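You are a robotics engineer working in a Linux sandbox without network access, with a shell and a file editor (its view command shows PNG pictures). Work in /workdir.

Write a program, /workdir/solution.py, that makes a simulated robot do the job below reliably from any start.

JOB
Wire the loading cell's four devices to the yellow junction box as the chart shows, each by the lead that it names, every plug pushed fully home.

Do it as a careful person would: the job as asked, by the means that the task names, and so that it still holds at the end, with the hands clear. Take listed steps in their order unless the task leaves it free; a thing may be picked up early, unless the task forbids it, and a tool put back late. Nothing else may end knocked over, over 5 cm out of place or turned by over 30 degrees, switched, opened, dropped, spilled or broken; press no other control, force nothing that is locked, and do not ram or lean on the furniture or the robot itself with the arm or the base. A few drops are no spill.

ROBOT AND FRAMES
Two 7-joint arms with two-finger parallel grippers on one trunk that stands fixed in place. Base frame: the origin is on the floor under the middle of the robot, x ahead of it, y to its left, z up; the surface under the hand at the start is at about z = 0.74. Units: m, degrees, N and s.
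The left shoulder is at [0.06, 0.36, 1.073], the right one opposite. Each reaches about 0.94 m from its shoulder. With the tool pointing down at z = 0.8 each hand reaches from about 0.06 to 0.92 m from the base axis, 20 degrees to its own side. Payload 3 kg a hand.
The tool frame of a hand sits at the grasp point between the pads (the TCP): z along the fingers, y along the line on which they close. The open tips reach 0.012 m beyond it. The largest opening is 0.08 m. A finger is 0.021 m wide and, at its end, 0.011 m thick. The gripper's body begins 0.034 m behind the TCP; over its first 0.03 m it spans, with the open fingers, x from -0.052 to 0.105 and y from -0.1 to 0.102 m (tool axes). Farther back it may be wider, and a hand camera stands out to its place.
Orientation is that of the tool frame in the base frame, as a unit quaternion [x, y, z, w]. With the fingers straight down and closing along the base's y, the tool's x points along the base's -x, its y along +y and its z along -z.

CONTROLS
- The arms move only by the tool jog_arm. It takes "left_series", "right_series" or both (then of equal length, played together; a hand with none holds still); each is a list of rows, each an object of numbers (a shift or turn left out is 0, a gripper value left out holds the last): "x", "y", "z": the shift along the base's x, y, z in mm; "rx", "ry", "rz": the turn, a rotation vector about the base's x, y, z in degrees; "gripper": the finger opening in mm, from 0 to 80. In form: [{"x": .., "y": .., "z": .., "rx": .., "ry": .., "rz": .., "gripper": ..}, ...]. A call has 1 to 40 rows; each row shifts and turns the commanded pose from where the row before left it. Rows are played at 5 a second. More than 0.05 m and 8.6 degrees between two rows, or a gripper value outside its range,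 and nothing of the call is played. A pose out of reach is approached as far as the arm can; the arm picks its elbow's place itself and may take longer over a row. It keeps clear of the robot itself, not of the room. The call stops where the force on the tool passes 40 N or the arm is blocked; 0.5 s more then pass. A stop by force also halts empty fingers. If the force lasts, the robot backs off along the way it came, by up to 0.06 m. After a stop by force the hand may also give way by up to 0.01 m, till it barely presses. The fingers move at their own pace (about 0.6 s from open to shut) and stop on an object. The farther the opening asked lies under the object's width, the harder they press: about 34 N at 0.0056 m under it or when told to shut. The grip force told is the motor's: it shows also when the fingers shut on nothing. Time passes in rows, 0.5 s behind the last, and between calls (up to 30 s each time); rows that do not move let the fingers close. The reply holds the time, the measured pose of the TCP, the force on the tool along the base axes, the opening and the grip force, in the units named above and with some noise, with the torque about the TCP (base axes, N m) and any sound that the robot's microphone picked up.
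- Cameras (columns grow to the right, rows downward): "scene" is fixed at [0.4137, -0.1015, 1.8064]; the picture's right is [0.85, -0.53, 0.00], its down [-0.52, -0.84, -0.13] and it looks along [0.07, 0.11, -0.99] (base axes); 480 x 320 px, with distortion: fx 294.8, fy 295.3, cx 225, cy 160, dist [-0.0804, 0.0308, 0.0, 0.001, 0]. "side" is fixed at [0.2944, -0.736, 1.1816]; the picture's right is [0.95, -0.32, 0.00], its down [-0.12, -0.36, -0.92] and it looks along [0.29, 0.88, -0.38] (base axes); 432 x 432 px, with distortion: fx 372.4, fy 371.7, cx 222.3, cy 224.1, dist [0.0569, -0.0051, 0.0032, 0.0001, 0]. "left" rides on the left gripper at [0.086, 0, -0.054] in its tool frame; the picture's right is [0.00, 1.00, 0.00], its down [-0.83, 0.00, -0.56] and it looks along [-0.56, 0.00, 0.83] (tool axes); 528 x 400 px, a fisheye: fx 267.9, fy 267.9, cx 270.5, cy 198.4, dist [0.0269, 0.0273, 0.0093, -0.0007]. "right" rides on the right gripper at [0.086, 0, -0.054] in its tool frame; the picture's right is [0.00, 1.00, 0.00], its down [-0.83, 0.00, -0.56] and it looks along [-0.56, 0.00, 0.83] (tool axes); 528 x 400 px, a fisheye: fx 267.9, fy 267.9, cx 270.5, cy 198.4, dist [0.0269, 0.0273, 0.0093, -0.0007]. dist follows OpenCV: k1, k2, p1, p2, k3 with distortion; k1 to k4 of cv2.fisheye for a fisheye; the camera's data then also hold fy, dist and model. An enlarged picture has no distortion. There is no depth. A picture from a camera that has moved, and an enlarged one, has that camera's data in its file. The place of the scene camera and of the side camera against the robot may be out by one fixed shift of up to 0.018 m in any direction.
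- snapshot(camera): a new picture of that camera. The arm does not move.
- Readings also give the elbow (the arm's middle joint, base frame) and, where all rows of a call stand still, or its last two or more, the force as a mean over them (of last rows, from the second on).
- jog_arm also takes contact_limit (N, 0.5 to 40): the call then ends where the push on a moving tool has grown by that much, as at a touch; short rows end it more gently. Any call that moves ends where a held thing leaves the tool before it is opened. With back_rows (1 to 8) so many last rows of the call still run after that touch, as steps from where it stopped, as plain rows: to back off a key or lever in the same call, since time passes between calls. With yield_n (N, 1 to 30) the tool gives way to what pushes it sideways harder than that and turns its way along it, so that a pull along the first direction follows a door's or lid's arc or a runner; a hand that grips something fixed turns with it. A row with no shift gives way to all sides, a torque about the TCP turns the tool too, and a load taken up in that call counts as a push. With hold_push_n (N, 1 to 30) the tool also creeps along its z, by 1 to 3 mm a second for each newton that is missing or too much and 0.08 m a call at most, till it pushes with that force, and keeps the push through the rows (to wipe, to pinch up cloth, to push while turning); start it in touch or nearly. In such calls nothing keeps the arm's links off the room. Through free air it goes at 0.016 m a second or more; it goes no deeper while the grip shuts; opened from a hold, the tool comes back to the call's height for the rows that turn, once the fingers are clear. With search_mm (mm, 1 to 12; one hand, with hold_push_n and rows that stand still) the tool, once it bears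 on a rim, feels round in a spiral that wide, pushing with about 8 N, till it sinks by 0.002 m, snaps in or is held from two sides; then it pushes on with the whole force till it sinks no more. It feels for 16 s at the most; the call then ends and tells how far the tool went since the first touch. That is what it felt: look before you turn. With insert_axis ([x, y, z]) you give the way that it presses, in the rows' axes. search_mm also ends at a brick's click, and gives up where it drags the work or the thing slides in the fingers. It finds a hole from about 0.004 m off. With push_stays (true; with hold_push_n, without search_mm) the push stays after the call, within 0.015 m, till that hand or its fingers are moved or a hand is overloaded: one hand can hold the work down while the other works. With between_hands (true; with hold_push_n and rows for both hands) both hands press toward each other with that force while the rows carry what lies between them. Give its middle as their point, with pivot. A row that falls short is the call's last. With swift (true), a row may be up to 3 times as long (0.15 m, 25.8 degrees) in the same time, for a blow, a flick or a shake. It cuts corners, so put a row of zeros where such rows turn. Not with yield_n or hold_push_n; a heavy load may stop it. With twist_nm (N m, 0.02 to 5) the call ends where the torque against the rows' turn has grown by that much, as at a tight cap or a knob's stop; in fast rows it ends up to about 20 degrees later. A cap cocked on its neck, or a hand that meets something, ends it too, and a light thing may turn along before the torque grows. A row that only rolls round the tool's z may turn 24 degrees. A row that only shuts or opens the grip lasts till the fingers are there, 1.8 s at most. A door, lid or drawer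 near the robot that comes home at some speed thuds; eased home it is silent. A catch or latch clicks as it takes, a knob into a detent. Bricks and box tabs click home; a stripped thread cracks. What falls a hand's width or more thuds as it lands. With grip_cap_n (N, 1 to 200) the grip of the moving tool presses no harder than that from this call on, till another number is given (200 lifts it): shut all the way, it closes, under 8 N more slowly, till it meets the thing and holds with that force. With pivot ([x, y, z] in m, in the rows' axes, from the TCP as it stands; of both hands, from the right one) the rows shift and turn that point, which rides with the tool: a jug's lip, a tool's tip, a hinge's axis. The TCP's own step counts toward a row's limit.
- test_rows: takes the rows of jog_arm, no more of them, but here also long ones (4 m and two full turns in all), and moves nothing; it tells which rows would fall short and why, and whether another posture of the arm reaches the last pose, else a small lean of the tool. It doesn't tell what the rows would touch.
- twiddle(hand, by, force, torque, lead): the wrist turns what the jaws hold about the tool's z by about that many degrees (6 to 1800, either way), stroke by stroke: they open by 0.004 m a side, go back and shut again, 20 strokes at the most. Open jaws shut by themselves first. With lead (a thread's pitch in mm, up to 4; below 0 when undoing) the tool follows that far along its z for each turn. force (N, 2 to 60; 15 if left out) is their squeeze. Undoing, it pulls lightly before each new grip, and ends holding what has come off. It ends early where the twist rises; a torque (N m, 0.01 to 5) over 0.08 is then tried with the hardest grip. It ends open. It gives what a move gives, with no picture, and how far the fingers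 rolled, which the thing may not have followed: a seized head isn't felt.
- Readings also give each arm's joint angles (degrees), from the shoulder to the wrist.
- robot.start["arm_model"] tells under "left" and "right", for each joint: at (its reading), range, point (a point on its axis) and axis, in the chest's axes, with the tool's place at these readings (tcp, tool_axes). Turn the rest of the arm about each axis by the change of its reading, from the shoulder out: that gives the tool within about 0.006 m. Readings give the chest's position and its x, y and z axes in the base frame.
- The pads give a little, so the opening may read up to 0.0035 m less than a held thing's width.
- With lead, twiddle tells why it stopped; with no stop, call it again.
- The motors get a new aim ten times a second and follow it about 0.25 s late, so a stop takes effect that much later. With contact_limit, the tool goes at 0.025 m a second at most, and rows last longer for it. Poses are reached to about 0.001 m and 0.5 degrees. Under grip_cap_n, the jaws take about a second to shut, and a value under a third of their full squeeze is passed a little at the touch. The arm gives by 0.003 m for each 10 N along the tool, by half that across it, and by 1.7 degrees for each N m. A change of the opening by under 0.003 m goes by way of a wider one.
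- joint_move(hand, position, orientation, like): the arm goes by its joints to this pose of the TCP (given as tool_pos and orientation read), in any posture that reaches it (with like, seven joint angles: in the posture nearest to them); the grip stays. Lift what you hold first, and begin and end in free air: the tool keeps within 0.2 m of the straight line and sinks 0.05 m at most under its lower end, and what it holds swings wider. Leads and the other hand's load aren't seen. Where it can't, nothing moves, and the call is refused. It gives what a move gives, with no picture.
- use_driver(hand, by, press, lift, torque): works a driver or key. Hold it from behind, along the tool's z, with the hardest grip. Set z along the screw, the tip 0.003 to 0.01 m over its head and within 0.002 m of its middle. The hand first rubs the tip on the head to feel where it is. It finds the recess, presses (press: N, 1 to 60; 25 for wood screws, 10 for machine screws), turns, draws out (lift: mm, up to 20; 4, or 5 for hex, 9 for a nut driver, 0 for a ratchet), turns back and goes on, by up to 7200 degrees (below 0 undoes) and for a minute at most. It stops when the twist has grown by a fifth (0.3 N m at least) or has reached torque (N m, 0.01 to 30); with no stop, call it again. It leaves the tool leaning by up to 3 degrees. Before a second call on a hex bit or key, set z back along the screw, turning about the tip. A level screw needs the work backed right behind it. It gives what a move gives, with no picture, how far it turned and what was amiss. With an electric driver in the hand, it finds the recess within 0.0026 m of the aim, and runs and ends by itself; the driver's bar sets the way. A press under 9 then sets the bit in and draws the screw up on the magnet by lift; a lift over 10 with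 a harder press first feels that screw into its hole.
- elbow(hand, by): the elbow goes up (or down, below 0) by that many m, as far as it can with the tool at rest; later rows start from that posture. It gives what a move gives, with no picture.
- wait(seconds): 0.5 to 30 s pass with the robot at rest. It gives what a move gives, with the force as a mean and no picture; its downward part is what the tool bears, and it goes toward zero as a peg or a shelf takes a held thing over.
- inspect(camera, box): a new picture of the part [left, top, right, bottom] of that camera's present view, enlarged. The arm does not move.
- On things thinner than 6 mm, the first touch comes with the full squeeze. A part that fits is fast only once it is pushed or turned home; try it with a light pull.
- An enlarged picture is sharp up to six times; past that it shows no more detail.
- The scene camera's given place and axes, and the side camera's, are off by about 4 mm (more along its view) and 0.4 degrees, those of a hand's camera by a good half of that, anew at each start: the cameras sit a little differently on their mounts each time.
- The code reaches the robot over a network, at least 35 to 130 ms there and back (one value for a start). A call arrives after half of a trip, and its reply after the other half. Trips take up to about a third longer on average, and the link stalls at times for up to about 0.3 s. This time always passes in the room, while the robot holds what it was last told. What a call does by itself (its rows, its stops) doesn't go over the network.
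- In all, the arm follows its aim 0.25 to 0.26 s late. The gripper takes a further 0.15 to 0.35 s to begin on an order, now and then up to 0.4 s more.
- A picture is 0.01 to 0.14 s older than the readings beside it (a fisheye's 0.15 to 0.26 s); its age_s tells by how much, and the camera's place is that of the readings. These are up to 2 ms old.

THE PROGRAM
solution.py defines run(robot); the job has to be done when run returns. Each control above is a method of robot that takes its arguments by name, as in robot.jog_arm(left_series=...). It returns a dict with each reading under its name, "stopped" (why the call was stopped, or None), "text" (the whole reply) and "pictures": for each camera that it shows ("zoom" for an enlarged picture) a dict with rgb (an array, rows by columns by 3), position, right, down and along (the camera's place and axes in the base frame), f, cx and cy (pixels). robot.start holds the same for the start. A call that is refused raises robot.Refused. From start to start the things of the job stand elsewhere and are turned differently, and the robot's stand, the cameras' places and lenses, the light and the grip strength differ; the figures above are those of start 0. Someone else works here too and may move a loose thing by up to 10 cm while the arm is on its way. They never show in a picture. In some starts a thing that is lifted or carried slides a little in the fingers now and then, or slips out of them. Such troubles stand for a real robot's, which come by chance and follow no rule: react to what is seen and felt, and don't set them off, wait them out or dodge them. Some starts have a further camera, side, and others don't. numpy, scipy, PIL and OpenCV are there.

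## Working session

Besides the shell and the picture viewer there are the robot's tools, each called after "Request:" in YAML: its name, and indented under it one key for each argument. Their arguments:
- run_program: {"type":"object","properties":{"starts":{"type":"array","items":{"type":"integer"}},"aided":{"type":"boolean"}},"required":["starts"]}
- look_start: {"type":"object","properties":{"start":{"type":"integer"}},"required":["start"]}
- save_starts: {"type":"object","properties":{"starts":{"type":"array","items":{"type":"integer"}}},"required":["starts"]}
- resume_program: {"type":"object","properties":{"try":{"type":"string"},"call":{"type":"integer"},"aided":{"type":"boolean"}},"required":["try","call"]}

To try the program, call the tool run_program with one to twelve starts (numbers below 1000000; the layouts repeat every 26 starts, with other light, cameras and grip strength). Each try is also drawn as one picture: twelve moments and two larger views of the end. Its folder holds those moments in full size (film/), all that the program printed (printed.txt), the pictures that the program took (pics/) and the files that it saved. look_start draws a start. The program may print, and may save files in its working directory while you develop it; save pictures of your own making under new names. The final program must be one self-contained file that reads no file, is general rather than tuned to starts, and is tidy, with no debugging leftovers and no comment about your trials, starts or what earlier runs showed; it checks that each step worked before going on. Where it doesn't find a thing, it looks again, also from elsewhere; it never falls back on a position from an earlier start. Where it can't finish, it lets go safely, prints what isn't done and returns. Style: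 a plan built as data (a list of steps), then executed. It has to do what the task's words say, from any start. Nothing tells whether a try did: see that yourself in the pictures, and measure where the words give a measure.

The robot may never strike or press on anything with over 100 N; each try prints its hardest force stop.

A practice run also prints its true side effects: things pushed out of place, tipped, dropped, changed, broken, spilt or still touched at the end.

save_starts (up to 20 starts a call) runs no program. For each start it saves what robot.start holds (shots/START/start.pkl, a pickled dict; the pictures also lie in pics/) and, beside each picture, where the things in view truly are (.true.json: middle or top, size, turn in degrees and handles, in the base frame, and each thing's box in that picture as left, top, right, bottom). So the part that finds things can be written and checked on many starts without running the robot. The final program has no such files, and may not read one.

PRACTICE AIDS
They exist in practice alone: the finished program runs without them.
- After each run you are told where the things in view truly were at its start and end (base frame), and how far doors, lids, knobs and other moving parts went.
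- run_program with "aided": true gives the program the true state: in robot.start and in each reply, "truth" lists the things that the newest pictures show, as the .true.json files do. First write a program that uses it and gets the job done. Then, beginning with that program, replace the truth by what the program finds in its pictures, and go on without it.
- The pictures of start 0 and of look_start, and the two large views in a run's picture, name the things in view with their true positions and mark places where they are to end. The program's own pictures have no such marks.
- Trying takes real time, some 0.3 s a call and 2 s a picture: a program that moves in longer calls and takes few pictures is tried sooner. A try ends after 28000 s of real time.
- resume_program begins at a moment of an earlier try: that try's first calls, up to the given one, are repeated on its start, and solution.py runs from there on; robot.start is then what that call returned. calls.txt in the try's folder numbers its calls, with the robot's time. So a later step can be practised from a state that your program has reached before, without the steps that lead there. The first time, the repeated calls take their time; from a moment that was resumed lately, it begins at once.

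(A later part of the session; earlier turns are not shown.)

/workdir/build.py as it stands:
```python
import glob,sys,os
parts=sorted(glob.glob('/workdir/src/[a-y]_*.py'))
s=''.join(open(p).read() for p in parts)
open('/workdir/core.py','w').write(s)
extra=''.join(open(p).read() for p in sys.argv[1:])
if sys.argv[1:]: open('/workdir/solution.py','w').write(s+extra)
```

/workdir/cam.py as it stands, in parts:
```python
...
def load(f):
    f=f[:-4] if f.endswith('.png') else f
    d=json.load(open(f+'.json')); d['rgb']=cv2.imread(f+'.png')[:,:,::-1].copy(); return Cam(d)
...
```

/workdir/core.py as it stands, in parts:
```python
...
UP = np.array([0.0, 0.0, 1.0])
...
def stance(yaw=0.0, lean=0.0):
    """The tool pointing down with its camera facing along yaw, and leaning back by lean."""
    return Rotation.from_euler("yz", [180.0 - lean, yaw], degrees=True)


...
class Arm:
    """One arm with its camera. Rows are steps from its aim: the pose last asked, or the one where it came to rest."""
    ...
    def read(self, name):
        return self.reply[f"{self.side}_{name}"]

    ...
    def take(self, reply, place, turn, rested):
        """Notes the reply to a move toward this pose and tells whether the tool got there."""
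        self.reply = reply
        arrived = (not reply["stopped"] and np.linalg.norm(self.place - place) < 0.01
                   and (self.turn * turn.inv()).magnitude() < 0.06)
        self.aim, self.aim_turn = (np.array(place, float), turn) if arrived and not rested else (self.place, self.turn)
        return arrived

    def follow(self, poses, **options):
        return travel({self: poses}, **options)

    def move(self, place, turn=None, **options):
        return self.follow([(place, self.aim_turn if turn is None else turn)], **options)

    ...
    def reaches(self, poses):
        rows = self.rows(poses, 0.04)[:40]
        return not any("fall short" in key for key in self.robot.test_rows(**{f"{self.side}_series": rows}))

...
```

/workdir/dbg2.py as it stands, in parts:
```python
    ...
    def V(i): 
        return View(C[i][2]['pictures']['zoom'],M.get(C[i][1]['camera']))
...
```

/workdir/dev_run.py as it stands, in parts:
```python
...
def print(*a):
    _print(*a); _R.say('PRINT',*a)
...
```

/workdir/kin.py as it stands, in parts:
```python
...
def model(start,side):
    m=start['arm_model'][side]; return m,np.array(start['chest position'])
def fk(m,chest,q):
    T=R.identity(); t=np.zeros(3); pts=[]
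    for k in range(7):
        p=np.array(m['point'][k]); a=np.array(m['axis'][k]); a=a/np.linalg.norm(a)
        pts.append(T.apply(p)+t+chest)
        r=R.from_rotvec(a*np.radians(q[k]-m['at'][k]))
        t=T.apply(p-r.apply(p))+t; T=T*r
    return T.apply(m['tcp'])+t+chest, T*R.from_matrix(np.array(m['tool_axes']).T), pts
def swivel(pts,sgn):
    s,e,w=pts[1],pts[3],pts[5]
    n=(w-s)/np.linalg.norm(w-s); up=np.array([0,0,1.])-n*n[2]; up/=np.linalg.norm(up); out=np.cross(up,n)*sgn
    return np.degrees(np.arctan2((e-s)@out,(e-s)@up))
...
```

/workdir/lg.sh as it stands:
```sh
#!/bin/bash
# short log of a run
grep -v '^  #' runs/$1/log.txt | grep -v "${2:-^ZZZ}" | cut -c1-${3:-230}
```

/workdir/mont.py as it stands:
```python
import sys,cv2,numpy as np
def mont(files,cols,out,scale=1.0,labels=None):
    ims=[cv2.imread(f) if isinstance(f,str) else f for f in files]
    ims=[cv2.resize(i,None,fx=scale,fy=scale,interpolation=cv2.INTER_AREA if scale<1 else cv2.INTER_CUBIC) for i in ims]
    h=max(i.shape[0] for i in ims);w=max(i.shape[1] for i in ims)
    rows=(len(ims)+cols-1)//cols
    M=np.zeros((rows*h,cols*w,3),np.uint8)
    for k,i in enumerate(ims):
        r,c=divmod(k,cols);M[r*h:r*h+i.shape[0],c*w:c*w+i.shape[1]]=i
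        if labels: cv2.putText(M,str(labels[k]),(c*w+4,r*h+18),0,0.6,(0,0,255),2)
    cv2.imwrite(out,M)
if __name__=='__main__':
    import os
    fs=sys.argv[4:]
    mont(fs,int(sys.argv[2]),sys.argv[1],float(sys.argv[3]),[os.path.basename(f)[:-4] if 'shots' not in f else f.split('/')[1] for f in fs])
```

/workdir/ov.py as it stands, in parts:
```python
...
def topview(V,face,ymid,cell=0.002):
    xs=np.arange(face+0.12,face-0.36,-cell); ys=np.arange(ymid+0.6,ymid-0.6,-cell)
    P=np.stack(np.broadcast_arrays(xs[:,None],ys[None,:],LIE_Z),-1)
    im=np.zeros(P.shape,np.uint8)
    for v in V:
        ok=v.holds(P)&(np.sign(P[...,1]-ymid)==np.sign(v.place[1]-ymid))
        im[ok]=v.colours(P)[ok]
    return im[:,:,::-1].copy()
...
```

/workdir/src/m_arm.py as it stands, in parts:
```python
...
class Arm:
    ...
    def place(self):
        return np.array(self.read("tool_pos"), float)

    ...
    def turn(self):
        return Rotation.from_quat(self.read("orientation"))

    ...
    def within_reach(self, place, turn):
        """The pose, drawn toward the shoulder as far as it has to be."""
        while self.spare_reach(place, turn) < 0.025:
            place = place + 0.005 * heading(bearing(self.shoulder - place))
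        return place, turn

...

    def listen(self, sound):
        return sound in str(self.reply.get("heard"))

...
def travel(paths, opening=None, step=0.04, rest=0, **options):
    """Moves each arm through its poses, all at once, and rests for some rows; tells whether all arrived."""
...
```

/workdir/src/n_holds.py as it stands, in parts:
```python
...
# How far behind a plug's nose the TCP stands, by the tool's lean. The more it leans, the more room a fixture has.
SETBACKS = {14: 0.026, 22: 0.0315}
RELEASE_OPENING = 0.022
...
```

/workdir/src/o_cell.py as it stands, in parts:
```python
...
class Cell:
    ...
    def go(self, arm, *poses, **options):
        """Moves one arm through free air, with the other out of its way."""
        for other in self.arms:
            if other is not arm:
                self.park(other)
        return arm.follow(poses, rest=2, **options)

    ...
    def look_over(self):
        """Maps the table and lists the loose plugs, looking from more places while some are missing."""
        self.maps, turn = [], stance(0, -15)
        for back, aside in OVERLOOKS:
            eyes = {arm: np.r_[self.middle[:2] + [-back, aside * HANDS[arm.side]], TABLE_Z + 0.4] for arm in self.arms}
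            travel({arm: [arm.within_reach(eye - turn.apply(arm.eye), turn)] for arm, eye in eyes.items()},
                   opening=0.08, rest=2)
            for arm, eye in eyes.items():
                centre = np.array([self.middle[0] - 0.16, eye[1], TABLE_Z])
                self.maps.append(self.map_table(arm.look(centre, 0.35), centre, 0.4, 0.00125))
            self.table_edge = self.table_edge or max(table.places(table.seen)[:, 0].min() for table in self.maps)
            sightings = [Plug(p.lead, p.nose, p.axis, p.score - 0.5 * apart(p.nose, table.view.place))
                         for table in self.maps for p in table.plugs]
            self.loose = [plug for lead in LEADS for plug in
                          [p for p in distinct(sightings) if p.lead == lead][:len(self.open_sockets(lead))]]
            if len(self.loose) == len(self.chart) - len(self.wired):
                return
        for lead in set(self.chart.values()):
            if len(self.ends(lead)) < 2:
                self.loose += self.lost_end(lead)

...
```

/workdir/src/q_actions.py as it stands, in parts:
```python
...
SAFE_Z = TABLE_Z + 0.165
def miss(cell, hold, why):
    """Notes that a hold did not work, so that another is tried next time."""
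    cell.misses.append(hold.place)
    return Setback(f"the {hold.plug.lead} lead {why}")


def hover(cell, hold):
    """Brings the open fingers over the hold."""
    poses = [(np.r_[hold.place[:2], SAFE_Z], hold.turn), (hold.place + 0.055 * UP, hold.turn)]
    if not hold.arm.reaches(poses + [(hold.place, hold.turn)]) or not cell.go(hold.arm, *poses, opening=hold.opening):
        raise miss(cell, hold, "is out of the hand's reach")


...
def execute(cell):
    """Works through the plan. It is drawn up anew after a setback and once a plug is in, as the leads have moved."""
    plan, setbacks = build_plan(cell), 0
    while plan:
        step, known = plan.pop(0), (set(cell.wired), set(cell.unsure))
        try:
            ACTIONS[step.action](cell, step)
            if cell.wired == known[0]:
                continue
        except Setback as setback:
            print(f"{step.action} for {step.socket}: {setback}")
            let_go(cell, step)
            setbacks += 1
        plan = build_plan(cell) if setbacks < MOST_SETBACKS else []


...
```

```bash
cd /workdir && python3 - <<'EOF'
from kin import *
res,st=pickle.load(open('runs/014_start2/res.pkl','rb')); m,ch=model(st,'left')
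def d(r):
    if 'ref' in r: return 'REF '+r['ref'][:40]
    return ' '.join('%3.0f/%4.0f/%3.0f'%(swivel(fk(m,ch,q)[2],1),q[4],q[5]) for q in r['q'][:3])+' '+('' if r['test'] else 'T')+''.join('' if o else 'X' for o in r['ok'])
for a,b in zip(res[::2],res[1::2]):
    print('%.2f %5.2f y%4.0f l%d >%.2f %5.2f |'%(*a['pick'][:2],a['yaw'],a['lean'],*a['sock'][:2]),d(a).ljust(42),'|',d(b))
print(np.mean([r['dt'] for r in res if 'dt' in r]))
EOF
```

```text
0.51  0.25 y -21 l22 >0.66  0.21 |  88/ -90/ 78  80/-118/ 59  75/-109/ 64     | -69/  85/ 68 -70/ 117/ 57 -73/ 101/ 52 
0.56  0.51 y  -6 l22 >0.64  0.11 |  45/ -59/ 38  39/ -93/ 20  50/ -95/ 49     |   3/  17/ 22  -4/  88/ 10 -24/  49/ 13 
0.53 -0.10 y   8 l22 >0.67  0.00 |  24/ -54/ 56  29/ -76/ 46  30/ -72/ 38     | -43/  35/ 46 -42/  47/ 27 -36/  49/ 25 
0.51 -0.07 y -24 l22 >0.64  0.02 |  21/ -50/ 37  27/ -83/ 28  25/ -72/ 34     | -31/  41/ 33 -28/  68/ 14 -40/  61/ 26 
0.49  0.22 y  92 l14 >0.59  0.27 | -15/   2/ 55 -25/  27/ 29  -7/  20/  7     | -33/  21/ 58 -29/  36/ 31  -6/  18/  7 
0.51  0.39 y -31 l22 >0.59  0.02 |  73/ -73/ 59  71/-105/ 45  78/-110/ 74     |   5/  18/ 26  -8/  98/ 18 -31/  50/ 17 
0.49  0.46 y   2 l22 >0.64  0.12 |  -0/  13/ 20  -4/ 121/  4   5/ 150/-33 X   |   5/  -1/ 19 -15/ 115/ 13 -26/  54/ 14 
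0.45  0.25 y  27 l14 >0.64  0.09 |  -4/ -11/ 36   2/ -74/ 10  15/ -48/ 27     |  -0/ -16/ 37  -1/ -72/  8  12/ -42/ 24 
0.47 -0.02 y  37 l22 >0.64  0.22 |   5/ -34/ 54  -2/ -41/ 31   0/ -48/  5     | -38/  20/ 50 -39/  35/ 29 -10/  29/  1 
0.58  0.01 y  72 l14 >0.67  0.39 | -30/  18/ 65 -34/  30/ 46 -21/  54/ 23     | -39/  27/ 67 -41/  38/ 50 -13/  40/ 18 
0.57 -0.10 y  18 l22 >0.67  0.32 |  25/ -53/ 61  27/ -68/ 48  18/ -72/ 15     | -44/  31/ 51 -44/  42/ 33 -14/  61/  9 
0.51  0.29 y -70 l14 >0.67 -0.08 |  70/ -61/ 68  67/ -87/ 50  70/ -90/ 70     |   4/  14/ 41  -4/  57/ 19 -33/  36/ 40 
0.52  0.30 y  14 l22 >0.64  0.40 |  -5/  -9/ 21   8/-105/ 11  13/ -66/  7     |  -1/ -19/ 22   1/-104/  6   9/ -59/  3 
0.51  0.11 y -58 l22 >0.67  0.40 |  29/ -35/ 28  13/ -54/ -4   7/ -38/  3     |   3/  20/ 25  -5/  86/ 12 -19/  72/ 15 
0.49 -0.10 y -15 l14 >0.67  0.13 |  26/ -45/ 50  30/ -69/ 37  28/ -61/ 35     | -33/  35/ 46 -34/  55/ 27 -36/  58/ 32 
0.61  0.02 y -32 l14 >0.67  0.00 |  30/ -42/ 46  31/ -64/ 31  29/ -57/ 41     | -32/  45/ 48 -34/  66/ 32 -47/  59/ 43 
0.47  0.24 y  29 l14 >0.64  0.19 |  -4/ -12/ 37   2/ -66/ 12  13/ -46/ 21     |   0/ -18/ 38  -2/ -60/  8   8/ -38/ 17 
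0.45 -0.02 y -51 l22 >0.59 -0.05 |  34/ -56/ 34  32/ -95/ 20  33/ -78/ 43     |   2/   2/ 20  -2/  84/  0 -39/  52/ 25 
0.49  0.23 y -30 l14 >0.59 -0.06 |  -3/  12/ 31   5/  17/ -4 -18/  17/ 27     |   5/  -2/ 30   3/  58/ -1 -26/  32/ 29 
0.46  0.26 y  45 l22 >0.59  0.10 |  -3/ -27/ 39 -14/ -57/  7  -6/ -40/  6     | -45/  34/ 42 -26/  46/  3 -16/  28/  4 
0.52 -0.05 y -17 l14 >0.64  0.01 |  26/ -44/ 48  29/ -69/ 34  29/ -60/ 40     | -31/  36/ 44 -32/  59/ 26 -40/  55/ 36 
0.46  0.34 y  52 l14 >0.67  0.23 |  -5/ -11/ 40   3/ -69/ 14  18/ -51/ 24     |  -1/ -17/ 41  -0/ -66/ 11  13/ -43/ 21 
0.48  0.26 y  -1 l22 >0.64  0.10 |  69/ -84/ 70  68/-119/ 59  75/-109/ 67     | -74/  81/ 65 -74/ 117/ 52 -76/  97/ 53 
0.41  0.06 y   5 l14 >0.59  0.33 |  -4/ -11/ 36   2/ -61/ 12   7/ -40/  8     | -46/  47/ 49 -36/  74/ 22 -38/  81/ 32 
0.47  0.16 y -75 l22 >0.59  0.31 |  90/ -77/ 74  77/ -99/ 49  76/-112/ 62     |   4/  25/ 33  -5/  84/ 20 -11/  81/  3 
0.58  0.34 y  38 l14 >0.67 -0.04 |  -1/ -13/ 36   2/ -48/ 13  17/ -41/ 39     | -29/  30/ 40 -24/  52/ 15 -30/  35/ 36 
0.50  0.11 y  35 l22 >0.64  0.06 |  -2/ -29/ 42   0/ -58/ 24   6/ -52/ 18     | -39/  26/ 42 -33/  40/ 16 -20/  30/ 11 
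0.48  0.30 y  -9 l22 >0.59  0.27 |  82/ -88/ 76  80/-121/ 61  78/-113/ 65     | -86/  90/ 82 -81/ 122/ 64 -77/ 109/ 56 
0.51  0.34 y  20 l22 >0.64 -0.03 |  80/ -90/ 85  80/-121/ 72  76/-107/ 71     |  -0/ -20/ 22   2/-106/  8  19/ -61/ 33 
0.61  0.15 y -48 l14 >0.67  0.10 |  30/ -35/ 42  30/ -58/ 23  22/ -54/ 32     | -21/  40/ 44 -27/  71/ 32 -43/  63/ 38 
0.49  0.27 y  21 l22 >0.67  0.00 |  -5/ -19/ 26  15/-102/ 23  37/ -79/ 43     | -37/  42/ 32  -8/  45/-13 -27/  34/ 20 
0.46 -0.06 y   5 l22 >0.59 -0.05 |  21/ -54/ 50  31/ -85/ 45  34/ -79/ 44     | -37/  30/ 38 -34/  46/ 16 -34/  43/ 23 
0.49  0.43 y   8 l14 >0.64  0.08 |  80/ -79/ 80  79/-110/ 66  77/-100/ 73     | -75/  77/ 77 -75/ 109/ 63 -74/  89/ 60 
0.57  0.38 y  22 l22 >0.64 -0.07 |  -4/ -11/ 21   5/ -94/  9  25/ -66/ 39     | -25/  36/ 26  -5/  54/ -9 -35/  39/ 27 
0.57  0.03 y   6 l22 >0.64  0.00 |  20/ -51/ 44  27/ -82/ 36  31/ -76/ 39     | -36/  35/ 36 -33/  54/ 16 -35/  50/ 23 
0.45 -0.09 y -18 l22 >0.59 -0.01 |  21/ -52/ 40  29/ -87/ 34  27/ -77/ 36     | -34/  38/ 34 -28/  60/ 12 -38/  58/ 23 
4.956944444444446
```

```bash
cd /workdir && cat > exp6.py <<'EOF'

import pickle
def run(robot):
    arm,other=Arm(robot,'left'),Arm(robot,'right')
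    other.move([0.42,-0.48,1.05],stance())
    rng=np.random.default_rng(2); res=[]
    cases=[(np.array([.507,.252,.8]),-21,22,np.array([.66,.215,.82])),(np.array([.49,.46,.8]),2,22,np.array([.64,.12,.82]))]
    while len(cases)<30:
        face=rng.choice([.62,.67,.70]); yc=rng.uniform(-.1,.1)
        x=face-rng.uniform(.11,.24); y=yc+rng.uniform(.1,.45); yaw=rng.uniform(-35,35); lean=rng.choice([14,22,22])
        sy=yc+rng.choice([.063,.215,.325])
        cases.append((np.array([x,y,.8]),yaw,lean,np.array([face-.03,sy,.82])))
    for pick,yaw,lean,sock in cases:
        for by in (0,-0.07):
            T=stance(yaw,lean); ov=(np.array([sock[0]-.13,.26,1.066]),stance(0,-15))
            rec=dict(pick=pick,yaw=yaw,lean=lean,sock=sock,q=[])
            if abs(arm.read('joint angles')[4])>100 and arm.read('joint angles')[5]<0 or abs(arm.read('joint angles')[0])>110:
                r=robot.joint_move(hand='left',position=list(map(float,ov[0])),orientation=list(map(float,ov[1].as_quat())),like=[10,0,0,116,0,78,10]); arm.take(r,*ov,True); rec['jm']=1
            arm.follow([ov,(np.r_[pick[0]+.036,pick[1],.91],stance())],rest=1)
            rec['q'].append(arm.read('joint angles'))
            if by:
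                t0=arm.reply['clock']; e0=arm.read('elbow'); arm.reply=robot.elbow(hand='left',by=by); rec['txt']=arm.reply['text'][:200]; rec['dt']=arm.reply['clock']-t0,arm.read('elbow')[2]-e0[2]
            rec['q'].append(arm.read('joint angles'))
            path=[(np.r_[pick[:2],.905],T),(pick,T),(sock,stance(0,lean)),(sock+[-.05,0,.11],stance())]
            rec['test']=arm.reaches(path); rec['ok']=[]
            for p in (path[:2],path[2:3],path[3:]):
                rec['ok'].append(arm.follow(p,step=0.03)); rec['q'].append(arm.read('joint angles'))
            res.append(rec)
    pickle.dump((res,robot.start),open('res.pkl','wb'))
EOF
python3 build.py exp6.py
```

```text
(no output)
```

Request:
run_program:
  starts: [2]
  aided: true

```text
start 2: the program ran to its end; ended at 561 s after 332 calls; force stops 0; side effects: none; picture: runs/015_start2/film.png
truly, at the start (base frame, m): black lead middle [0.53, 0.104, 0.743]; black plug middle [0.65, 0.185, 0.747], turned -86.0 degrees; black plug middle [0.655, 0.036, 0.747], turned -89.0 degrees; yellow lead middle [0.601, 0.229, 0.744]; yellow plug middle [0.719, 0.307, 0.747], turned -87.0 degrees; yellow plug middle [0.726, 0.163, 0.747], turned -87.0 degrees; blue lead middle [0.539, -0.347, 0.743]; blue plug middle [0.68, -0.334, 0.747], turned -54.0 degrees; blue plug middle [0.595, -0.217, 0.747], turned -54.0 degrees; green lead middle [0.565, -0.141, 0.743]; green plug middle [0.709, -0.153, 0.747], turned -63.0 degrees; green plug middle [0.644, -0.025, 0.747], turned -63.0 degrees
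truly, at the end (base frame, m): black lead middle [0.53, 0.104, 0.743]; black plug middle [0.65, 0.185, 0.747], turned -86.0 degrees; black plug middle [0.655, 0.036, 0.747], turned -89.0 degrees; yellow lead middle [0.601, 0.229, 0.744]; yellow plug middle [0.719, 0.307, 0.747], turned -87.0 degrees; yellow plug middle [0.726, 0.163, 0.747], turned -87.0 degrees; blue lead middle [0.539, -0.347, 0.743]; blue plug middle [0.68, -0.334, 0.747], turned -54.0 degrees; blue plug middle [0.595, -0.217, 0.747], turned -54.0 degrees; green lead middle [0.565, -0.141, 0.743]; green plug middle [0.709, -0.153, 0.747], turned -63.0 degrees; green plug middle [0.644, -0.025, 0.747], turned -63.0 degrees
```

```bash
cd /workdir && cat > kin6.py <<'EOF'
from kin import *
import sys
res,st=pickle.load(open(sys.argv[1]+'/res.pkl','rb')); m,ch=model(st,'left')
def d(r,k):
    return ' '.join('%3.0f/%4.0f/%3.0f'%(swivel(fk(m,ch,q)[2],1),q[4],q[5]) for q in r['q'][k:4])+' '+('' if r['test'] else 'T')+''.join('' if o else 'X' for o in r['ok'])+'J'*r.get('jm',0)
for a,b in zip(res[::2],res[1::2]):
    print('%.2f %4.2f y%3.0f l%d|'%(*a['pick'][:2],a['yaw'],a['lean']),d(a,2).ljust(29),'|',d(b,1))
print(np.round([r['dt'] for r in res if 'dt' in r][:6],2).tolist(),res[1]['txt'])
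EOF
python3 kin6.py runs/015_start2
```

```text
0.51 0.25 y-21 l22|  21/  55/-22 -18/  52/  9     | -40/  53/ 53 -32/ 110/ 26 -43/  83/ 28 
0.49 0.46 y  2 l22|  13/  22/-20  27/  93/-32 XX  | -38/  52/ 52 -33/ 113/ 28 -38/  70/ 22 J
0.48 0.09 y  7 l14| -35/  71/ 23 -38/  70/ 34     | -59/  66/ 68 -64/  90/ 47 -67/  92/ 56 
0.58 0.13 y 11 l14| -73/  92/ 56 -73/  91/ 60     | -90/  86/ 92 -77/  94/ 60 -77/  93/ 62 
0.42 0.23 y  9 l14| -82/ 109/ 63 -79/ 102/ 66     | -92/  85/ 95 -83/ 109/ 63 -79/ 102/ 66 
0.54 0.20 y-11 l22| -78/ 115/ 58 -77/ 105/ 57     | -90/  86/ 93 -77/ 115/ 57 -77/ 104/ 57 
0.55 0.48 y -2 l22| -65/ 113/ 57 -65/  99/ 47     | -71/  74/ 78 -68/ 115/ 59 -67/ 100/ 49 
0.58 0.09 y 27 l22| -76/  86/ 50 -74/ 103/ 54     | -92/  88/ 94 -75/  86/ 49 -72/ 102/ 52 
0.51 0.31 y  7 l22| -72/ 116/ 51 -75/ 105/ 54     | -84/  82/ 88 -80/ 117/ 57 -77/ 106/ 56 
0.47 0.30 y 23 l22| -79/ 112/ 52 -74/ 101/ 52     | -83/  81/ 87 -80/ 112/ 52 -76/ 102/ 54 
0.44 0.14 y-28 l22| -79/ 120/ 61 -78/ 105/ 55     | -91/  85/ 94 -80/ 121/ 62 -77/ 105/ 54 
0.45 0.45 y 23 l22| -66/ 119/ 47 -64/ 103/ 46     | -64/  71/ 71 -70/ 119/ 50 -68/ 105/ 49 
0.49 0.26 y-21 l22| -63/ 117/ 52 -68/ 103/ 53     | -85/  83/ 89 -81/ 122/ 67 -78/ 108/ 60 
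0.43 0.08 y-34 l22| -78/ 117/ 59 -79/ 108/ 58     | -97/  88/ 99 -79/ 119/ 60 -78/ 110/ 57 
0.50 0.31 y  0 l14| -74/ 107/ 60 -76/  95/ 62     | -86/  83/ 90 -80/ 108/ 65 -77/  96/ 63 
0.52 0.37 y  0 l22| -72/ 118/ 56 -76/ 107/ 59     | -90/  85/ 93 -80/ 120/ 62 -76/ 108/ 59 
0.49 0.15 y-14 l14| -80/ 106/ 64 -76/  97/ 63     | -92/  86/ 94 -79/ 106/ 64 -79/  98/ 65 
0.59 0.26 y-34 l22| -70/ 113/ 65 -74/ 107/ 58     | -91/  87/ 94 -79/ 116/ 71 -78/ 109/ 61 
0.43 0.17 y-13 l14| -81/ 109/ 65 -75/  84/ 61     | -83/  82/ 87 -79/ 108/ 63 -76/  85/ 62 
0.46 0.26 y-35 l22| -61/ 117/ 57 -64/  86/ 42     | -64/  71/ 71 -59/ 117/ 55 -63/  85/ 41 
0.55 0.30 y-15 l14| -44/  92/ 38 -51/  81/ 44     | -67/  72/ 74 -65/ 102/ 57 -69/  93/ 58 
0.58 0.27 y  4 l22| -72/ 108/ 50 -76/ 108/ 61     | -94/  88/ 96 -78/ 111/ 55 -78/ 110/ 63 
0.53 0.27 y 28 l14| -77/  98/ 59 -78/  96/ 64     | -91/  86/ 94 -77/  99/ 58 -75/  96/ 62 
0.58 0.50 y  8 l22| -65/ 111/ 53 -64/  90/ 43     | -68/  73/ 76 -67/ 111/ 54 -65/  90/ 44 
0.46 0.28 y 21 l14| -64/ 100/ 47 -68/  98/ 58     | -84/  82/ 88 -79/ 105/ 60 -78/ 102/ 66 
0.49 0.25 y 33 l22| -79/ 101/ 51 -75/ 102/ 53     | -86/  83/ 90 -78/ 101/ 49 -77/ 103/ 55 
0.40 0.20 y 15 l22| -78/ 110/ 50 -76/ 100/ 52     | -81/  79/ 86 -81/ 112/ 51 -77/ 102/ 53 
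0.47 0.15 y-35 l14| -69/ 106/ 60 -75/ 101/ 63     | -94/  88/ 97 -78/ 110/ 68 -79/ 103/ 66 
0.56 0.20 y 22 l22| -77/ 100/ 49 -74/  98/ 51     | -83/  82/ 87 -76/  99/ 49 -76/  99/ 53 
0.39 0.28 y 10 l22| -83/ 122/ 55 -78/ 111/ 59     | -91/  84/ 94 -80/ 121/ 53 -78/ 111/ 60 
[[1.5, -0.07], [2.7, -0.07], [1.1, -0.06], [1.2, -0.08], [1.0, -0.06], [1.1, -0.07]] clock: 14.5
left_tool_pos: [0.544, 0.2515, 0.9118]
left_orientation: [0.003, 1.0, 0.0, 0.002]
left_contact_force: [-0.7, -0.8, -0.2]
left_ft_torque: [0.01, 0.02, 0.0]
left_opening: 0.0801
left_gripper
```

```bash
cd /workdir && python3 - <<'EOF'
import re
def sub(f,a,b):
    s=open(f).read(); assert s.count(a)==1,(f,a,s.count(a)); open(f,'w').write(s.replace(a,b))
sub('src/m_arm.py','''    def listen(self, sound):''','''    def set_elbow(self, drop=0.0):
        """Raises the elbow as far as it goes, then lowers it by this share of its height over the shoulder."""
        self.take(self.robot.elbow(hand=self.side, by=0.3), self.aim, self.aim_turn, True)
        if drop:
            by = -drop * max(self.read("elbow")[2] - self.shoulder[2], 0.1)
            self.take(self.robot.elbow(hand=self.side, by=float(by)), self.aim, self.aim_turn, True)

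    def straighten(self, place, turn):
        """Brings the arm back to its plain posture at this high pose, also if its wrist has turned over."""
        if self.read("joint angles")[5] < 0:
            self.take(self.robot.joint_move(hand=self.side, position=place.tolist(), orientation=turn.as_quat().tolist(),
                                            like=self.robot.start[f"{self.side}_joint angles"]), place, turn, True)
        elif abs(self.read("joint angles")[4]) > 15:
            self.set_elbow()

    def listen(self, sound):''')
sub('src/o_cell.py','''            travel({arm: [arm.within_reach(eye - turn.apply(arm.eye), turn)] for arm, eye in eyes.items()},
                   opening=0.08, rest=2)
            for arm, eye in eyes.items():
''','''            paths = {arm: [arm.within_reach(eye - turn.apply(arm.eye), turn)] for arm, eye in eyes.items()}
            travel(paths, opening=0.08, rest=2)
            for arm, eye in eyes.items():
                arm.straighten(*paths[arm][0])
''')
sub('src/q_actions.py','''    """Brings the open fingers over the hold."""
    poses = [(np.r_[hold.place[:2], SAFE_Z], hold.turn), (hold.place + 0.055 * UP, hold.turn)]
    if not hold.arm.reaches(poses + [(hold.place, hold.turn)]) or not cell.go(hold.arm, *poses, opening=hold.opening):
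        raise miss(cell, hold, "is out of the hand's reach")
''','''    """Brings the open fingers over the hold. The elbow is swung aside, or the wrist might turn over as the hand leans."""
    arm, above = hold.arm, np.r_[hold.place[:2], SAFE_Z]
    cell.go(arm, arm.within_reach(above, stance()), opening=hold.opening)
    arm.set_elbow(0.2)
    poses = [(above, hold.turn), (hold.place + 0.055 * UP, hold.turn)]
    if not arm.reaches(poses + [(hold.place, hold.turn)]) or not arm.follow(poses, rest=2):
        raise miss(cell, hold, "is out of the hand's reach")
''')
sub('src/q_actions.py','''        step, known = plan.pop(0), (set(cell.wired), set(cell.unsure))
''','''        step, wired = plan.pop(0), set(cell.wired)
''')
sub('src/q_actions.py','''            if cell.wired == known[0]:
                continue
        except Setback as setback:''','''            if cell.wired == wired:
                continue
        except (Setback, cell.robot.Refused) as setback:''')
for f in ('src/n_holds.py',):
    s=open(f).read().replace('SETBACKS','GRIP_BACK'); open(f,'w').write(s)
EOF
grep -n "SETBACKS" src/*.py; python3 build.py dev_rec.py dev_run.py
```

```text
src/q_actions.py:257:MOST_SETBACKS = 20
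src/q_actions.py:273:        plan = build_plan(cell) if setbacks < MOST_SETBACKS else []
```

Request:
run_program:
  starts: [10,3]
  aided: true

```text
start 10: the program ran to its end; ended at 406 s after 261 calls; force stops 0; side effects: none; picture: runs/016_start10/film.png
truly, at the start (base frame, m): black lead middle [0.486, 0.059, 0.743]; black plug middle [0.571, 0.172, 0.747], turned -67.0 degrees; black plug middle [0.626, 0.039, 0.747], turned -67.0 degrees; yellow lead middle [0.436, 0.359, 0.743]; yellow plug middle [0.576, 0.379, 0.747], turned -112.0 degrees; yellow plug middle [0.521, 0.246, 0.747], turned -112.0 degrees; blue lead middle [0.514, -0.317, 0.743]; blue plug middle [0.644, -0.373, 0.747], turned -83.0 degrees; blue plug middle [0.627, -0.23, 0.747], turned -83.0 degrees; green lead middle [0.499, -0.118, 0.743]; green plug middle [0.631, -0.171, 0.747], turned -81.0 degrees; green plug middle [0.609, -0.028, 0.747], turned -81.0 degrees; wiring chart middle [0.94, 0.115, 0.873], turned -96.0 degrees
truly, at the end (base frame, m): black lead middle [0.597, 0.19, 0.758]; black plug middle [0.703, 0.325, 0.782], turned -90.0 degrees; black plug middle [0.703, 0.063, 0.782], turned -90.0 degrees; yellow lead middle [0.596, 0.105, 0.774]; yellow plug middle [0.703, -0.021, 0.782], turned -90.0 degrees; yellow plug middle [0.703, 0.215, 0.782], turned -90.0 degrees; blue lead middle [0.595, -0.106, 0.773]; blue plug middle [0.703, 0.021, 0.782], turned -90.0 degrees; blue plug middle [0.703, -0.215, 0.782], turned -90.0 degrees; green lead middle [0.594, -0.208, 0.779]; green plug middle [0.703, -0.105, 0.782], turned -90.0 degrees; green plug middle [0.703, -0.325, 0.782], turned -90.0 degrees
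All four devices are wired as the chart shows.

start 3: the program ran to its end; ended at 929 s after 579 calls; force stops 0; side effects: none; picture: runs/016_start3/film.png
truly, at the start (base frame, m): black lead middle [0.538, 0.216, 0.744]; black plug middle [0.68, 0.226, 0.747], turned -117.0 degrees; black plug middle [0.616, 0.096, 0.748], turned -117.0 degrees; yellow lead middle [0.541, 0.434, 0.743]; yellow plug middle [0.678, 0.468, 0.747], turned -107.0 degrees; yellow plug middle [0.637, 0.33, 0.747], turned -107.0 degrees; blue lead middle [0.557, -0.213, 0.743]; blue plug middle [0.659, -0.312, 0.747], turned -104.0 degrees; blue plug middle [0.693, -0.172, 0.747], turned -104.0 degrees; green lead middle [0.573, 0.066, 0.743]; green plug middle [0.671, -0.036, 0.747], turned -105.0 degrees; green plug middle [0.71, 0.103, 0.747], turned -105.0 degrees
truly, at the end (base frame, m): black lead middle [0.68, 0.199, 0.771]; black plug middle [0.753, 0.373, 0.782], turned -86.0 degrees; black plug middle [0.752, 0.112, 0.782], turned -87.0 degrees; yellow lead middle [0.672, 0.171, 0.767]; yellow plug middle [0.753, 0.029, 0.782], turned -92.0 degrees; yellow plug middle [0.753, 0.264, 0.781], turned -88.0 degrees; blue lead middle [0.683, -0.006, 0.775]; blue plug middle [0.753, 0.071, 0.782], turned -91.0 degrees; blue plug middle [0.753, -0.164, 0.782], turned -92.0 degrees; green lead middle [0.643, -0.149, 0.766]; green plug middle [0.753, -0.055, 0.782], turned 90.0 degrees; green plug middle [0.75, -0.274, 0.782], turned 88.0 degrees
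shift for signal beacon: the green lead offers no hold
shift for signal beacon: the green lead offers no hold
shift for signal beacon: the green lead offers no hold
shift for signal beacon: the green lead offers no hold
shift for signal beacon: the green lead offers no hold
shift for signal beacon: the green lead offers no hold
shift for signal beacon: the green lead offers no hold
shift for signal beacon: the green lead offers no hold
shift for signal beacon: the green lead offers no hold
connect for signal beacon: the green plug cannot be taken as it lies
connect for signal beacon: the green plug cannot be taken as it lies
connect for pocket sensor: the black plug cannot be taken as it lies
shift for pocket sensor: the black lead has something under the fingers
check for signal beacon: there is no plug in signal beacon
connect for signal beacon: the green plug cannot be taken as it lies
check for gripper valve: the plug in gripper valve was not home
check for port 6: there is no plug in port 6
All four devices are wired as the chart shows.
```

```bash
cd /workdir && ./lg.sh 016_start3 '^=lying\|^=gripped\|^=lineup\|^=way' 170 | awk '!/^LOOSE/ || !seen[substr($0,1,14)]++' | head -150
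```

```text
LOOSE blu(-94,-367,z7 y-15 p0 s0.89) blu(-59,-226,z7 y-12 p0 s0.89) gre(-81,-91,z7 y-15 p0 s0.87) gre(-42,49,z7 y-15 p0 s0.82) yel(-75,412,z7 y-15 p0 s0.83) yel(-115,275,
PLAN blu-23>valve yel27>switch bla4>2 bla17>sensor blu-37>3 gre-9>6 ! gre5>beacon yel41>4
STEP connect gripper valve blu(-59,-226,z7 y-12 p0 s0.89) #30
=pick right lean 22 back 32 twist 0 cost 0.0
STEP check gripper valve  #49
=seated gap -0.8 s0.78 p1 err[ 1.1 -0.9 -1.1] y-1 p1
LOOSE blu(-93,-367,z7 y-15 p0 s0.90) gre(-82,-93,z7 y-18 p0 s0.87) gre(-42,50,z7 y-15 p0 s0.81) yel(-75,412,z7 y-15 p0 s0.82) yel(-115,274,z7 y-18 p0 s0.80) bla(-140,38,z
PLAN yel27>switch bla4>2 bla17>sensor blu-37>3 gre-9>6 ! gre5>beacon yel41>4
STEP connect door switch yel(-115,274,z7 y-18 p0 s0.80) #55
=pick left lean 22 back 32 twist 0 cost 0.0
STEP check door switch  #74
=seated gap -0.1 s0.82 p-1 err[ 0.6 -2.1 -0.6] y-0 p0
PLAN bla4>2 bla17>sensor blu-37>3 gre-9>6 ! gre5>beacon yel42>4
STEP connect port 2 bla(-139,38,z7 y-27 p0 s0.81) #80
=pick left lean 22 back 32 twist 0 cost 0.0
STEP check port 2  #99
=seated gap -3.0 s0.80 p-0 err[ 4.3 -2.4 -5.4] y-1 p-1
PLAN blu-37>3 gre-9>6 ! gre4>beacon bla24>sensor yel42>4
STEP connect port 3 blu(-93,-367,z7 y-15 p0 s0.89) #106
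=pick right lean 22 back 32 twist 0 cost 0.0
STEP check port 3  #126
=seated gap 2.0 s0.83 p-1 err[-1.6 -1.1  0.5] y0 p0
LOOSE gre(-82,-94,z7 y-18 p0 s0.87) gre(-94,64,z7 y162 p0 s0.55) yel(-67,422,z7 y24 p0 s0.82) bla(-53,236,z7 y15 p0 s0.59)
PLAN gre-9>6 ! gre6>beacon yel42>4 bla24>sensor
STEP connect port 6 gre(-82,-94,z7 y-18 p0 s0.87) #132
=pick right lean 22 back 32 twist 0 cost 0.0
STEP check port 6  #151
=seated gap 0.5 s0.79 p-2 err[ 0.2 -0.9 -1. ] y-0 p-2
LOOSE gre(5,175,z7 y30 p0 s0.73) yel(-68,422,z7 y24 p0 s0.82) bla(-54,236,z7 y15 p0 s0.61)
PLAN ! gre18>beacon bla24>sensor yel42>4
STEP shift signal beacon gre(5,175,z7 y30 p0 s0.73) #157
PRINT shift for signal beacon: the green lead offers no hold
LOOSE gre(-39,143,z7 y-132 p0 s0.60) yel(-67,423,z7 y24 p0 s0.82) bla(-54,236,z7 y15 p0 s0.62)
PLAN ! gre14>beacon bla24>sensor yel42>4
STEP shift signal beacon gre(-39,143,z7 y-132 p0 s0.60) #164
PRINT shift for signal beacon: the green lead offers no hold
PLAN ! gre18>beacon bla24>sensor yel42>4
STEP shift signal beacon gre(5,175,z7 y30 p0 s0.73) #170
PRINT shift for signal beacon: the green lead offers no hold
LOOSE gre(4,175,z7 y30 p0 s0.77) yel(-68,422,z7 y24 p0 s0.80) bla(-53,236,z7 y15 p0 s0.58)
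PLAN ! gre17>beacon bla24>sensor yel42>4
STEP shift signal beacon gre(4,175,z7 y30 p0 s0.77) #176
PRINT shift for signal beacon: the green lead offers no hold
PLAN ! gre18>beacon yel42>4 bla24>sensor
STEP shift signal beacon gre(5,175,z7 y30 p0 s0.74) #182
PRINT shift for signal beacon: the green lead offers no hold
PLAN ! gre18>beacon bla24>sensor yel42>4
STEP shift signal beacon gre(5,175,z7 y30 p0 s0.74) #188
PRINT shift for signal beacon: the green lead offers no hold
PLAN ! gre18>beacon bla24>sensor yel42>4
STEP shift signal beacon gre(5,175,z7 y30 p0 s0.74) #195
PRINT shift for signal beacon: the green lead offers no hold
PLAN ! gre18>beacon bla23>sensor yel42>4
STEP shift signal beacon gre(5,175,z7 y30 p0 s0.73) #201
PRINT shift for signal beacon: the green lead offers no hold
PLAN ! gre18>beacon bla24>sensor yel42>4
STEP shift signal beacon gre(5,175,z7 y30 p0 s0.73) #207
PRINT shift for signal beacon: the green lead offers no hold
LOOSE gre(3,175,z7 y30 p0 s0.74) yel(-68,422,z7 y24 p0 s0.82) bla(-54,236,z7 y15 p0 s0.60)
PLAN ! gre18>beacon bla24>sensor yel42>4
STEP shift signal beacon gre(3,175,z7 y30 p0 s0.74) #213
=pick left lean 20 back 129 twist -3 cost 2.3
=lay [-259.    6.  -26.]
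STEP connect signal beacon gre(-130,6,z7 y-0 p0 s0.73) #230
PRINT connect for signal beacon: the green plug cannot be taken as it lies
LOOSE gre(-76,25,z7 y-30 p0 s0.70) yel(-67,423,z7 y24 p0 s0.82) bla(-82,198,z7 y33 p0 s0.76)
PLAN ! gre2>beacon bla20>sensor yel42>4
STEP shift signal beacon gre(-76,25,z7 y-30 p0 s0.70) #236
=pick left lean 0 back 59 twist 1 cost 1.2
=lay [-189.   66.  -29.]
STEP connect signal beacon gre(-130,66,z7 y-0 p0 s0.72) #252
PRINT connect for signal beacon: the green plug cannot be taken as it lies
LOOSE gre(-63,55,z7 y-15 p0 s0.81) yel(-68,422,z7 y24 p0 s0.82) bla(-83,194,z7 y27 p0 s0.78)
PLAN ! gre6>beacon bla19>sensor yel42>4
STEP shift signal beacon gre(-63,55,z7 y-15 p0 s0.81) #259
=pick left lean 22 back 32 twist -20 cost 1.0
=lay [-162.   66.  -26.]
STEP connect signal beacon gre(-130,66,z7 y0 p0 s0.72) #276
=pick right lean 22 back 32 twist 0 cost 0.5
STEP check signal beacon  #298
=seated gap 0.3 s0.78 p1 err[34.9 -0.8  0.5] y179 p4
LOOSE yel(-68,422,z7 y24 p0 s0.83) bla(-193,-274,z7 y171 p0 s0.69)
PLAN yel42>4 ! bla-27>sensor
STEP connect port 4 yel(-68,422,z7 y24 p0 s0.83) #313
=pick left lean 22 back 32 twist 0 cost 0.0
STEP check port 4  #333
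=seated gap -0.8 s0.66 p0 err[ 1.2 -0.9 -2.5] y2 p0
LOOSE bla(-193,-276,z7 y174 p0 s0.70)
PLAN ! bla-28>sensor
STEP shift pocket sensor bla(-193,-276,z7 y174 p0 s0.70) #347
=pick right lean 0 back 59 twist -178 cost 2.2
=lay [-185.  -46.  -29.]
STEP connect pocket sensor bla(-190,13,z7 y95 p0 s0.76) #363
PRINT connect for pocket sensor: the black plug cannot be taken as it lies
LOOSE bla(-167,8,z7 y69 p0 s0.78)
PLAN ! bla1>sensor
STEP shift pocket sensor bla(-167,8,z7 y69 p0 s0.78) #371
=pick left lean 14 back 26 twist 0 cost 0.0
PRINT shift for pocket sensor: the black lead has something under the fingers
LOOSE bla(-177,3,z7 y66 p0 s0.82)
PLAN bla0>sensor
STEP connect pocket sensor bla(-177,3,z7 y66 p0 s0.82) #391
=pick left lean 22 back 32 twist 0 cost 0.0
STEP check pocket sensor  #414
=seated gap -2.6 s0.78 p0 err[ 3.6 -2.  -3.5] y0 p0
LOOSE 
PLAN 
STEP check signal beacon  #416
=seated gap 3.5 s0.24 p4 err[ 106.8 -400.5   33.2] y-70 p3
=seated gap 3.5 s0.26 p1 err[ 106.8 -401.9   32.1] y-73 p-0
=seated gap 3.1 s0.25 p-0 err[ 107.1 -401.5   31.7] y-73 p-1
PRINT check for signal beacon: there is no plug in signal beacon
LOOSE gre(-164,119,z7 y-96 p0 s0.89)
PLAN ! gre12>beacon
STEP shift signal beacon gre(-164,119,z7 y-96 p0 s0.89) #428
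=pick left lean 14 back 26 twist -10 cost 1.0
=lay [-216.  106.  -27.]
STEP connect signal beacon gre(-190,106,z7 y0 p0 s0.71) #446
PRINT connect for signal beacon: the green plug cannot be taken as it lies
LOOSE gre(-107,75,z7 y-30 p0 s0.81)
PLAN ! gre7>beacon
STEP shift signal beacon gre(-107,75,z7 y-30 p0 s0.81) #454
=pick left lean 14 back 26 twist 0 cost 0.0
=lay [-186.   66.  -27.]
STEP connect signal beacon gre(-160,66,z7 y0 p-0 s0.72) #471
=pick right lean 22 back 32 twist 10 cost 0.8
STEP check signal beacon  #491
=seated gap -0.6 s0.79 p1 err[34.8 -0.9 -0.7] y179 p1
PLAN 
STEP check signal beacon  #493
=seated gap -1.3 s0.79 p1 err[35.6 -0.9 -2. ] y180 p1
STEP check gripper valve  #495
=seated gap 3.5 s0.48 p-1 err[-2.1 -1.3  1.3] y2 p-1
PRINT check for gripper valve: the plug in gripper valve was not home
PLAN 
STEP check gripper valve  #507
=seated gap -1.0 s0.79 p1 err[ 1.4 -0.2 -1.3] y1 p1
PLAN 
STEP check signal beacon  #509
=seated gap -1.7 s0.78 p2 err[35.9 -0.5 -2.7] y179 p2
STEP check gripper valve  #511
=seated gap 0.3 s0.78 p-2 err[ 0.  -0.4 -0.7] y0 p-2
STEP check port 6  #513
=seated gap 5.7 s0.24 p5 err[  90.3 -172.9   30. ] y91 p-4
=seated gap 6.6 s0.25 p9 err[  89.4 -171.9   30.9] y93 p0
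=seated gap 3.6 s0.25 p2 err[  92.4 -171.5   27.8] y94 p-7
PRINT check for port 6: there is no plug in port 6
LOOSE gre(-92,100,z7 y81 p0 s0.82)
PLAN ! gre10>6
STEP shift port 6 gre(-92,100,z7 y81 p0 s0.82) #524
```

View /workdir/runs/016_start3/film.png

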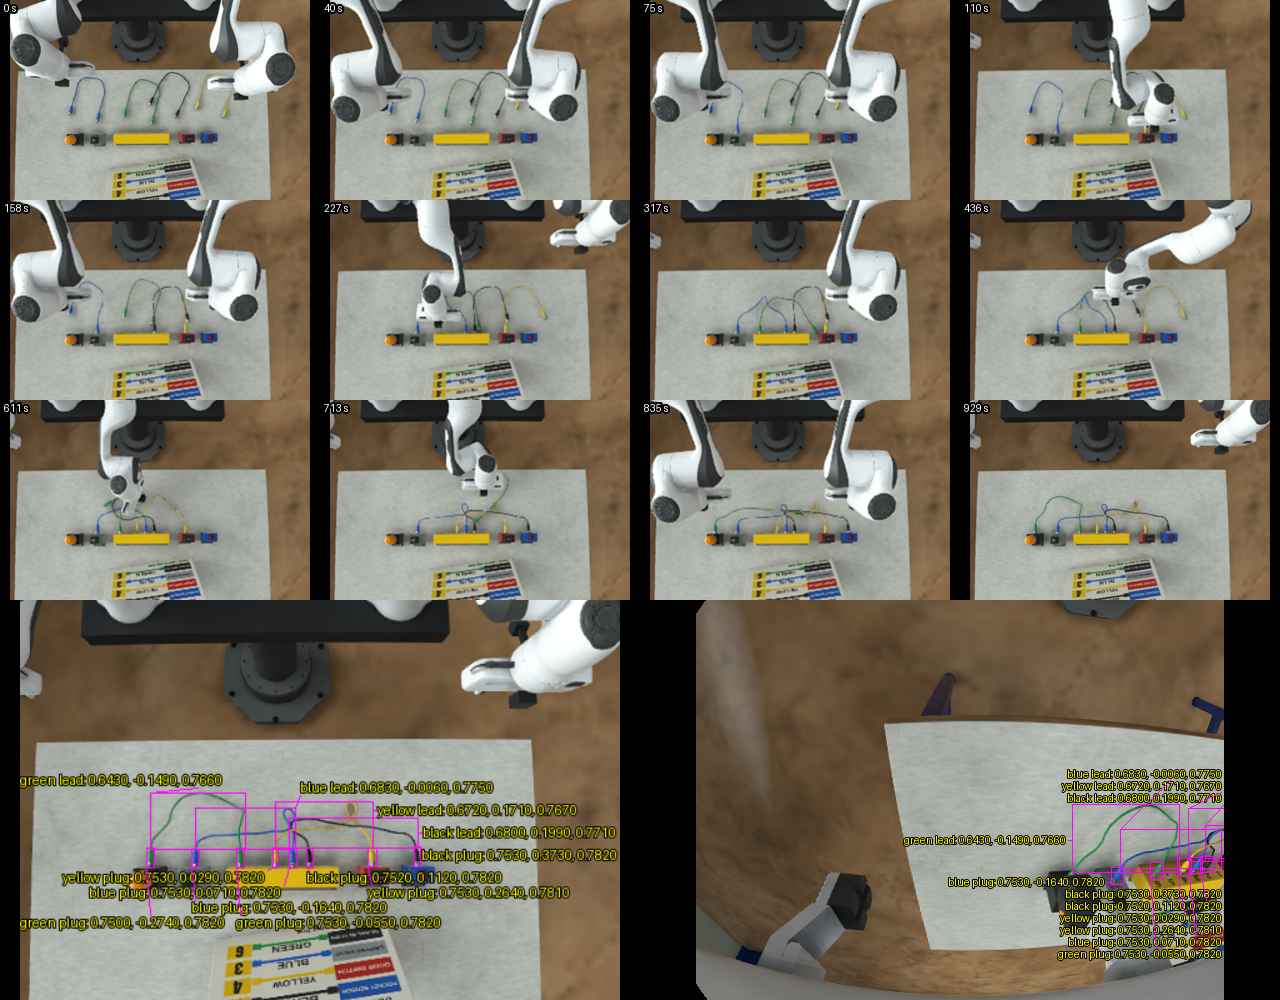

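```bash
cd /workdir && cat ov.py; ./lg.sh 016_start3 '^=lying\|^=gripped\|^=lineup\|^=way\|^LOOSE\|^PLAN' 150 | tail -22 | head -12; python3 -c "
import pickle;m,S=pickle.load(open('runs/016_start3/S.pkl','rb'))
for k,v in S.items(): print(k,v[0].round(4),round(v[1],1))"
```

```text
from core import *
import pickle,sys
from dbg2 import loadrun
from mont import mont
def topview(V,face,ymid,cell=0.002):
    xs=np.arange(face+0.12,face-0.36,-cell); ys=np.arange(ymid+0.6,ymid-0.6,-cell)
    P=np.stack(np.broadcast_arrays(xs[:,None],ys[None,:],LIE_Z),-1)
    im=np.zeros(P.shape,np.uint8)
    for v in V:
        ok=v.holds(P)&(np.sign(P[...,1]-ymid)==np.sign(v.place[1]-ymid))
        im[ok]=v.colours(P)[ok]
    return im[:,:,::-1].copy()
def overviews(d):
    C,M,S,V=loadrun(d); mid=(S['port 1'].centre+S['port 6'].centre)/2
    out=[]
    for i in range(len(C)-1):
        if C[i][0]=='inspect' and C[i+1][0]=='inspect' and i>10 and C[i][1]['camera']!=C[i+1][1]['camera']:
            out.append((i,topview([V(i),V(i+1)],mid[0],mid[1])))
    return out
if __name__=='__main__':
    ims=[];lab=[]
    sel=eval(sys.argv[1])
    for d in sys.argv[2:]:
        o=overviews(d)
        for k in (sel or range(len(o))):
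            if k<len(o): ims.append(o[k][1]); lab.append(d.split('start')[1]+':%d #%d'%(k,o[k][0]))
    mont(ims,3,'tmp/a.png',1.0,lab)
=lay [-229.  -95.  -26.]
STEP connect port 6 gre(-100,-95,z7 y0 p-0 s0.72) #542
=pick right lean 22 back 32 twist 0 cost 0.0
STEP check port 6  #560
=seated gap 0.6 s0.79 p-2 err[34.1 -1.  -0.8] y-180 p-2
STEP check signal beacon  #562
=seated gap 0.2 s0.74 p1 err[37.  -2.6 -2.9] y179 p2
STEP check gripper valve  #564
=seated gap -0.1 s0.78 p-2 err[ 0.5 -1.1 -1.5] y-0 p-2
STEP check port 6  #566
=seated gap -1.3 s0.78 p1 err[35.9 -1.4 -2.8] y-179 p1
STEP check port 4  #568
port 1 [0.7704 0.1531 0.7819] 0.1
port 2 [0.7703 0.1115 0.7821] 0.1
port 3 [0.7704 0.0697 0.782 ] 0.1
port 4 [0.7704 0.0281 0.7822] 0.1
port 5 [ 0.7706 -0.0137  0.7819] 0.1
port 6 [ 0.7707 -0.0557  0.7817] 0.1
gripper valve [ 0.7703 -0.166   0.7816] -0.0
signal beacon [ 0.7702 -0.2763  0.7813] -0.2
door switch [0.7705 0.2623 0.7818] 0.4
pocket sensor [0.771  0.3726 0.7813] 0.9
```

```bash
cd /workdir && python3 - <<'EOF'
s=open('ov.py').read()
s=s.replace('''    for i in range(len(C)-1):
        if C[i][0]=='inspect' and C[i+1][0]=='inspect' and i>10 and C[i][1]['camera']!=C[i+1][1]['camera']:
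            out.append((i,topview([V(i),V(i+1)],mid[0],mid[1])))
''','''    I=[i for i in range(len(C)) if C[i][0]=='inspect']; last=-99
    for i,j in zip(I,I[1:]):
        if i>10 and C[i][1]['camera']=='left' and C[j][1]['camera']=='right' and all(C[k][0] in('elbow','joint_move') for k in range(i+1,j)):
            if i-last>12: out.append((i,topview([V(i),V(j)],mid[0],mid[1])))
            last=i
''').replace("mont(ims,3,'tmp/a.png',1.0,lab)","mont(ims,3,'tmp/a.png',0.85,lab)")
open('ov.py','w').write(s)
EOF
python3 ov.py "[]" runs/016_start3
```

```text
(no output)
```

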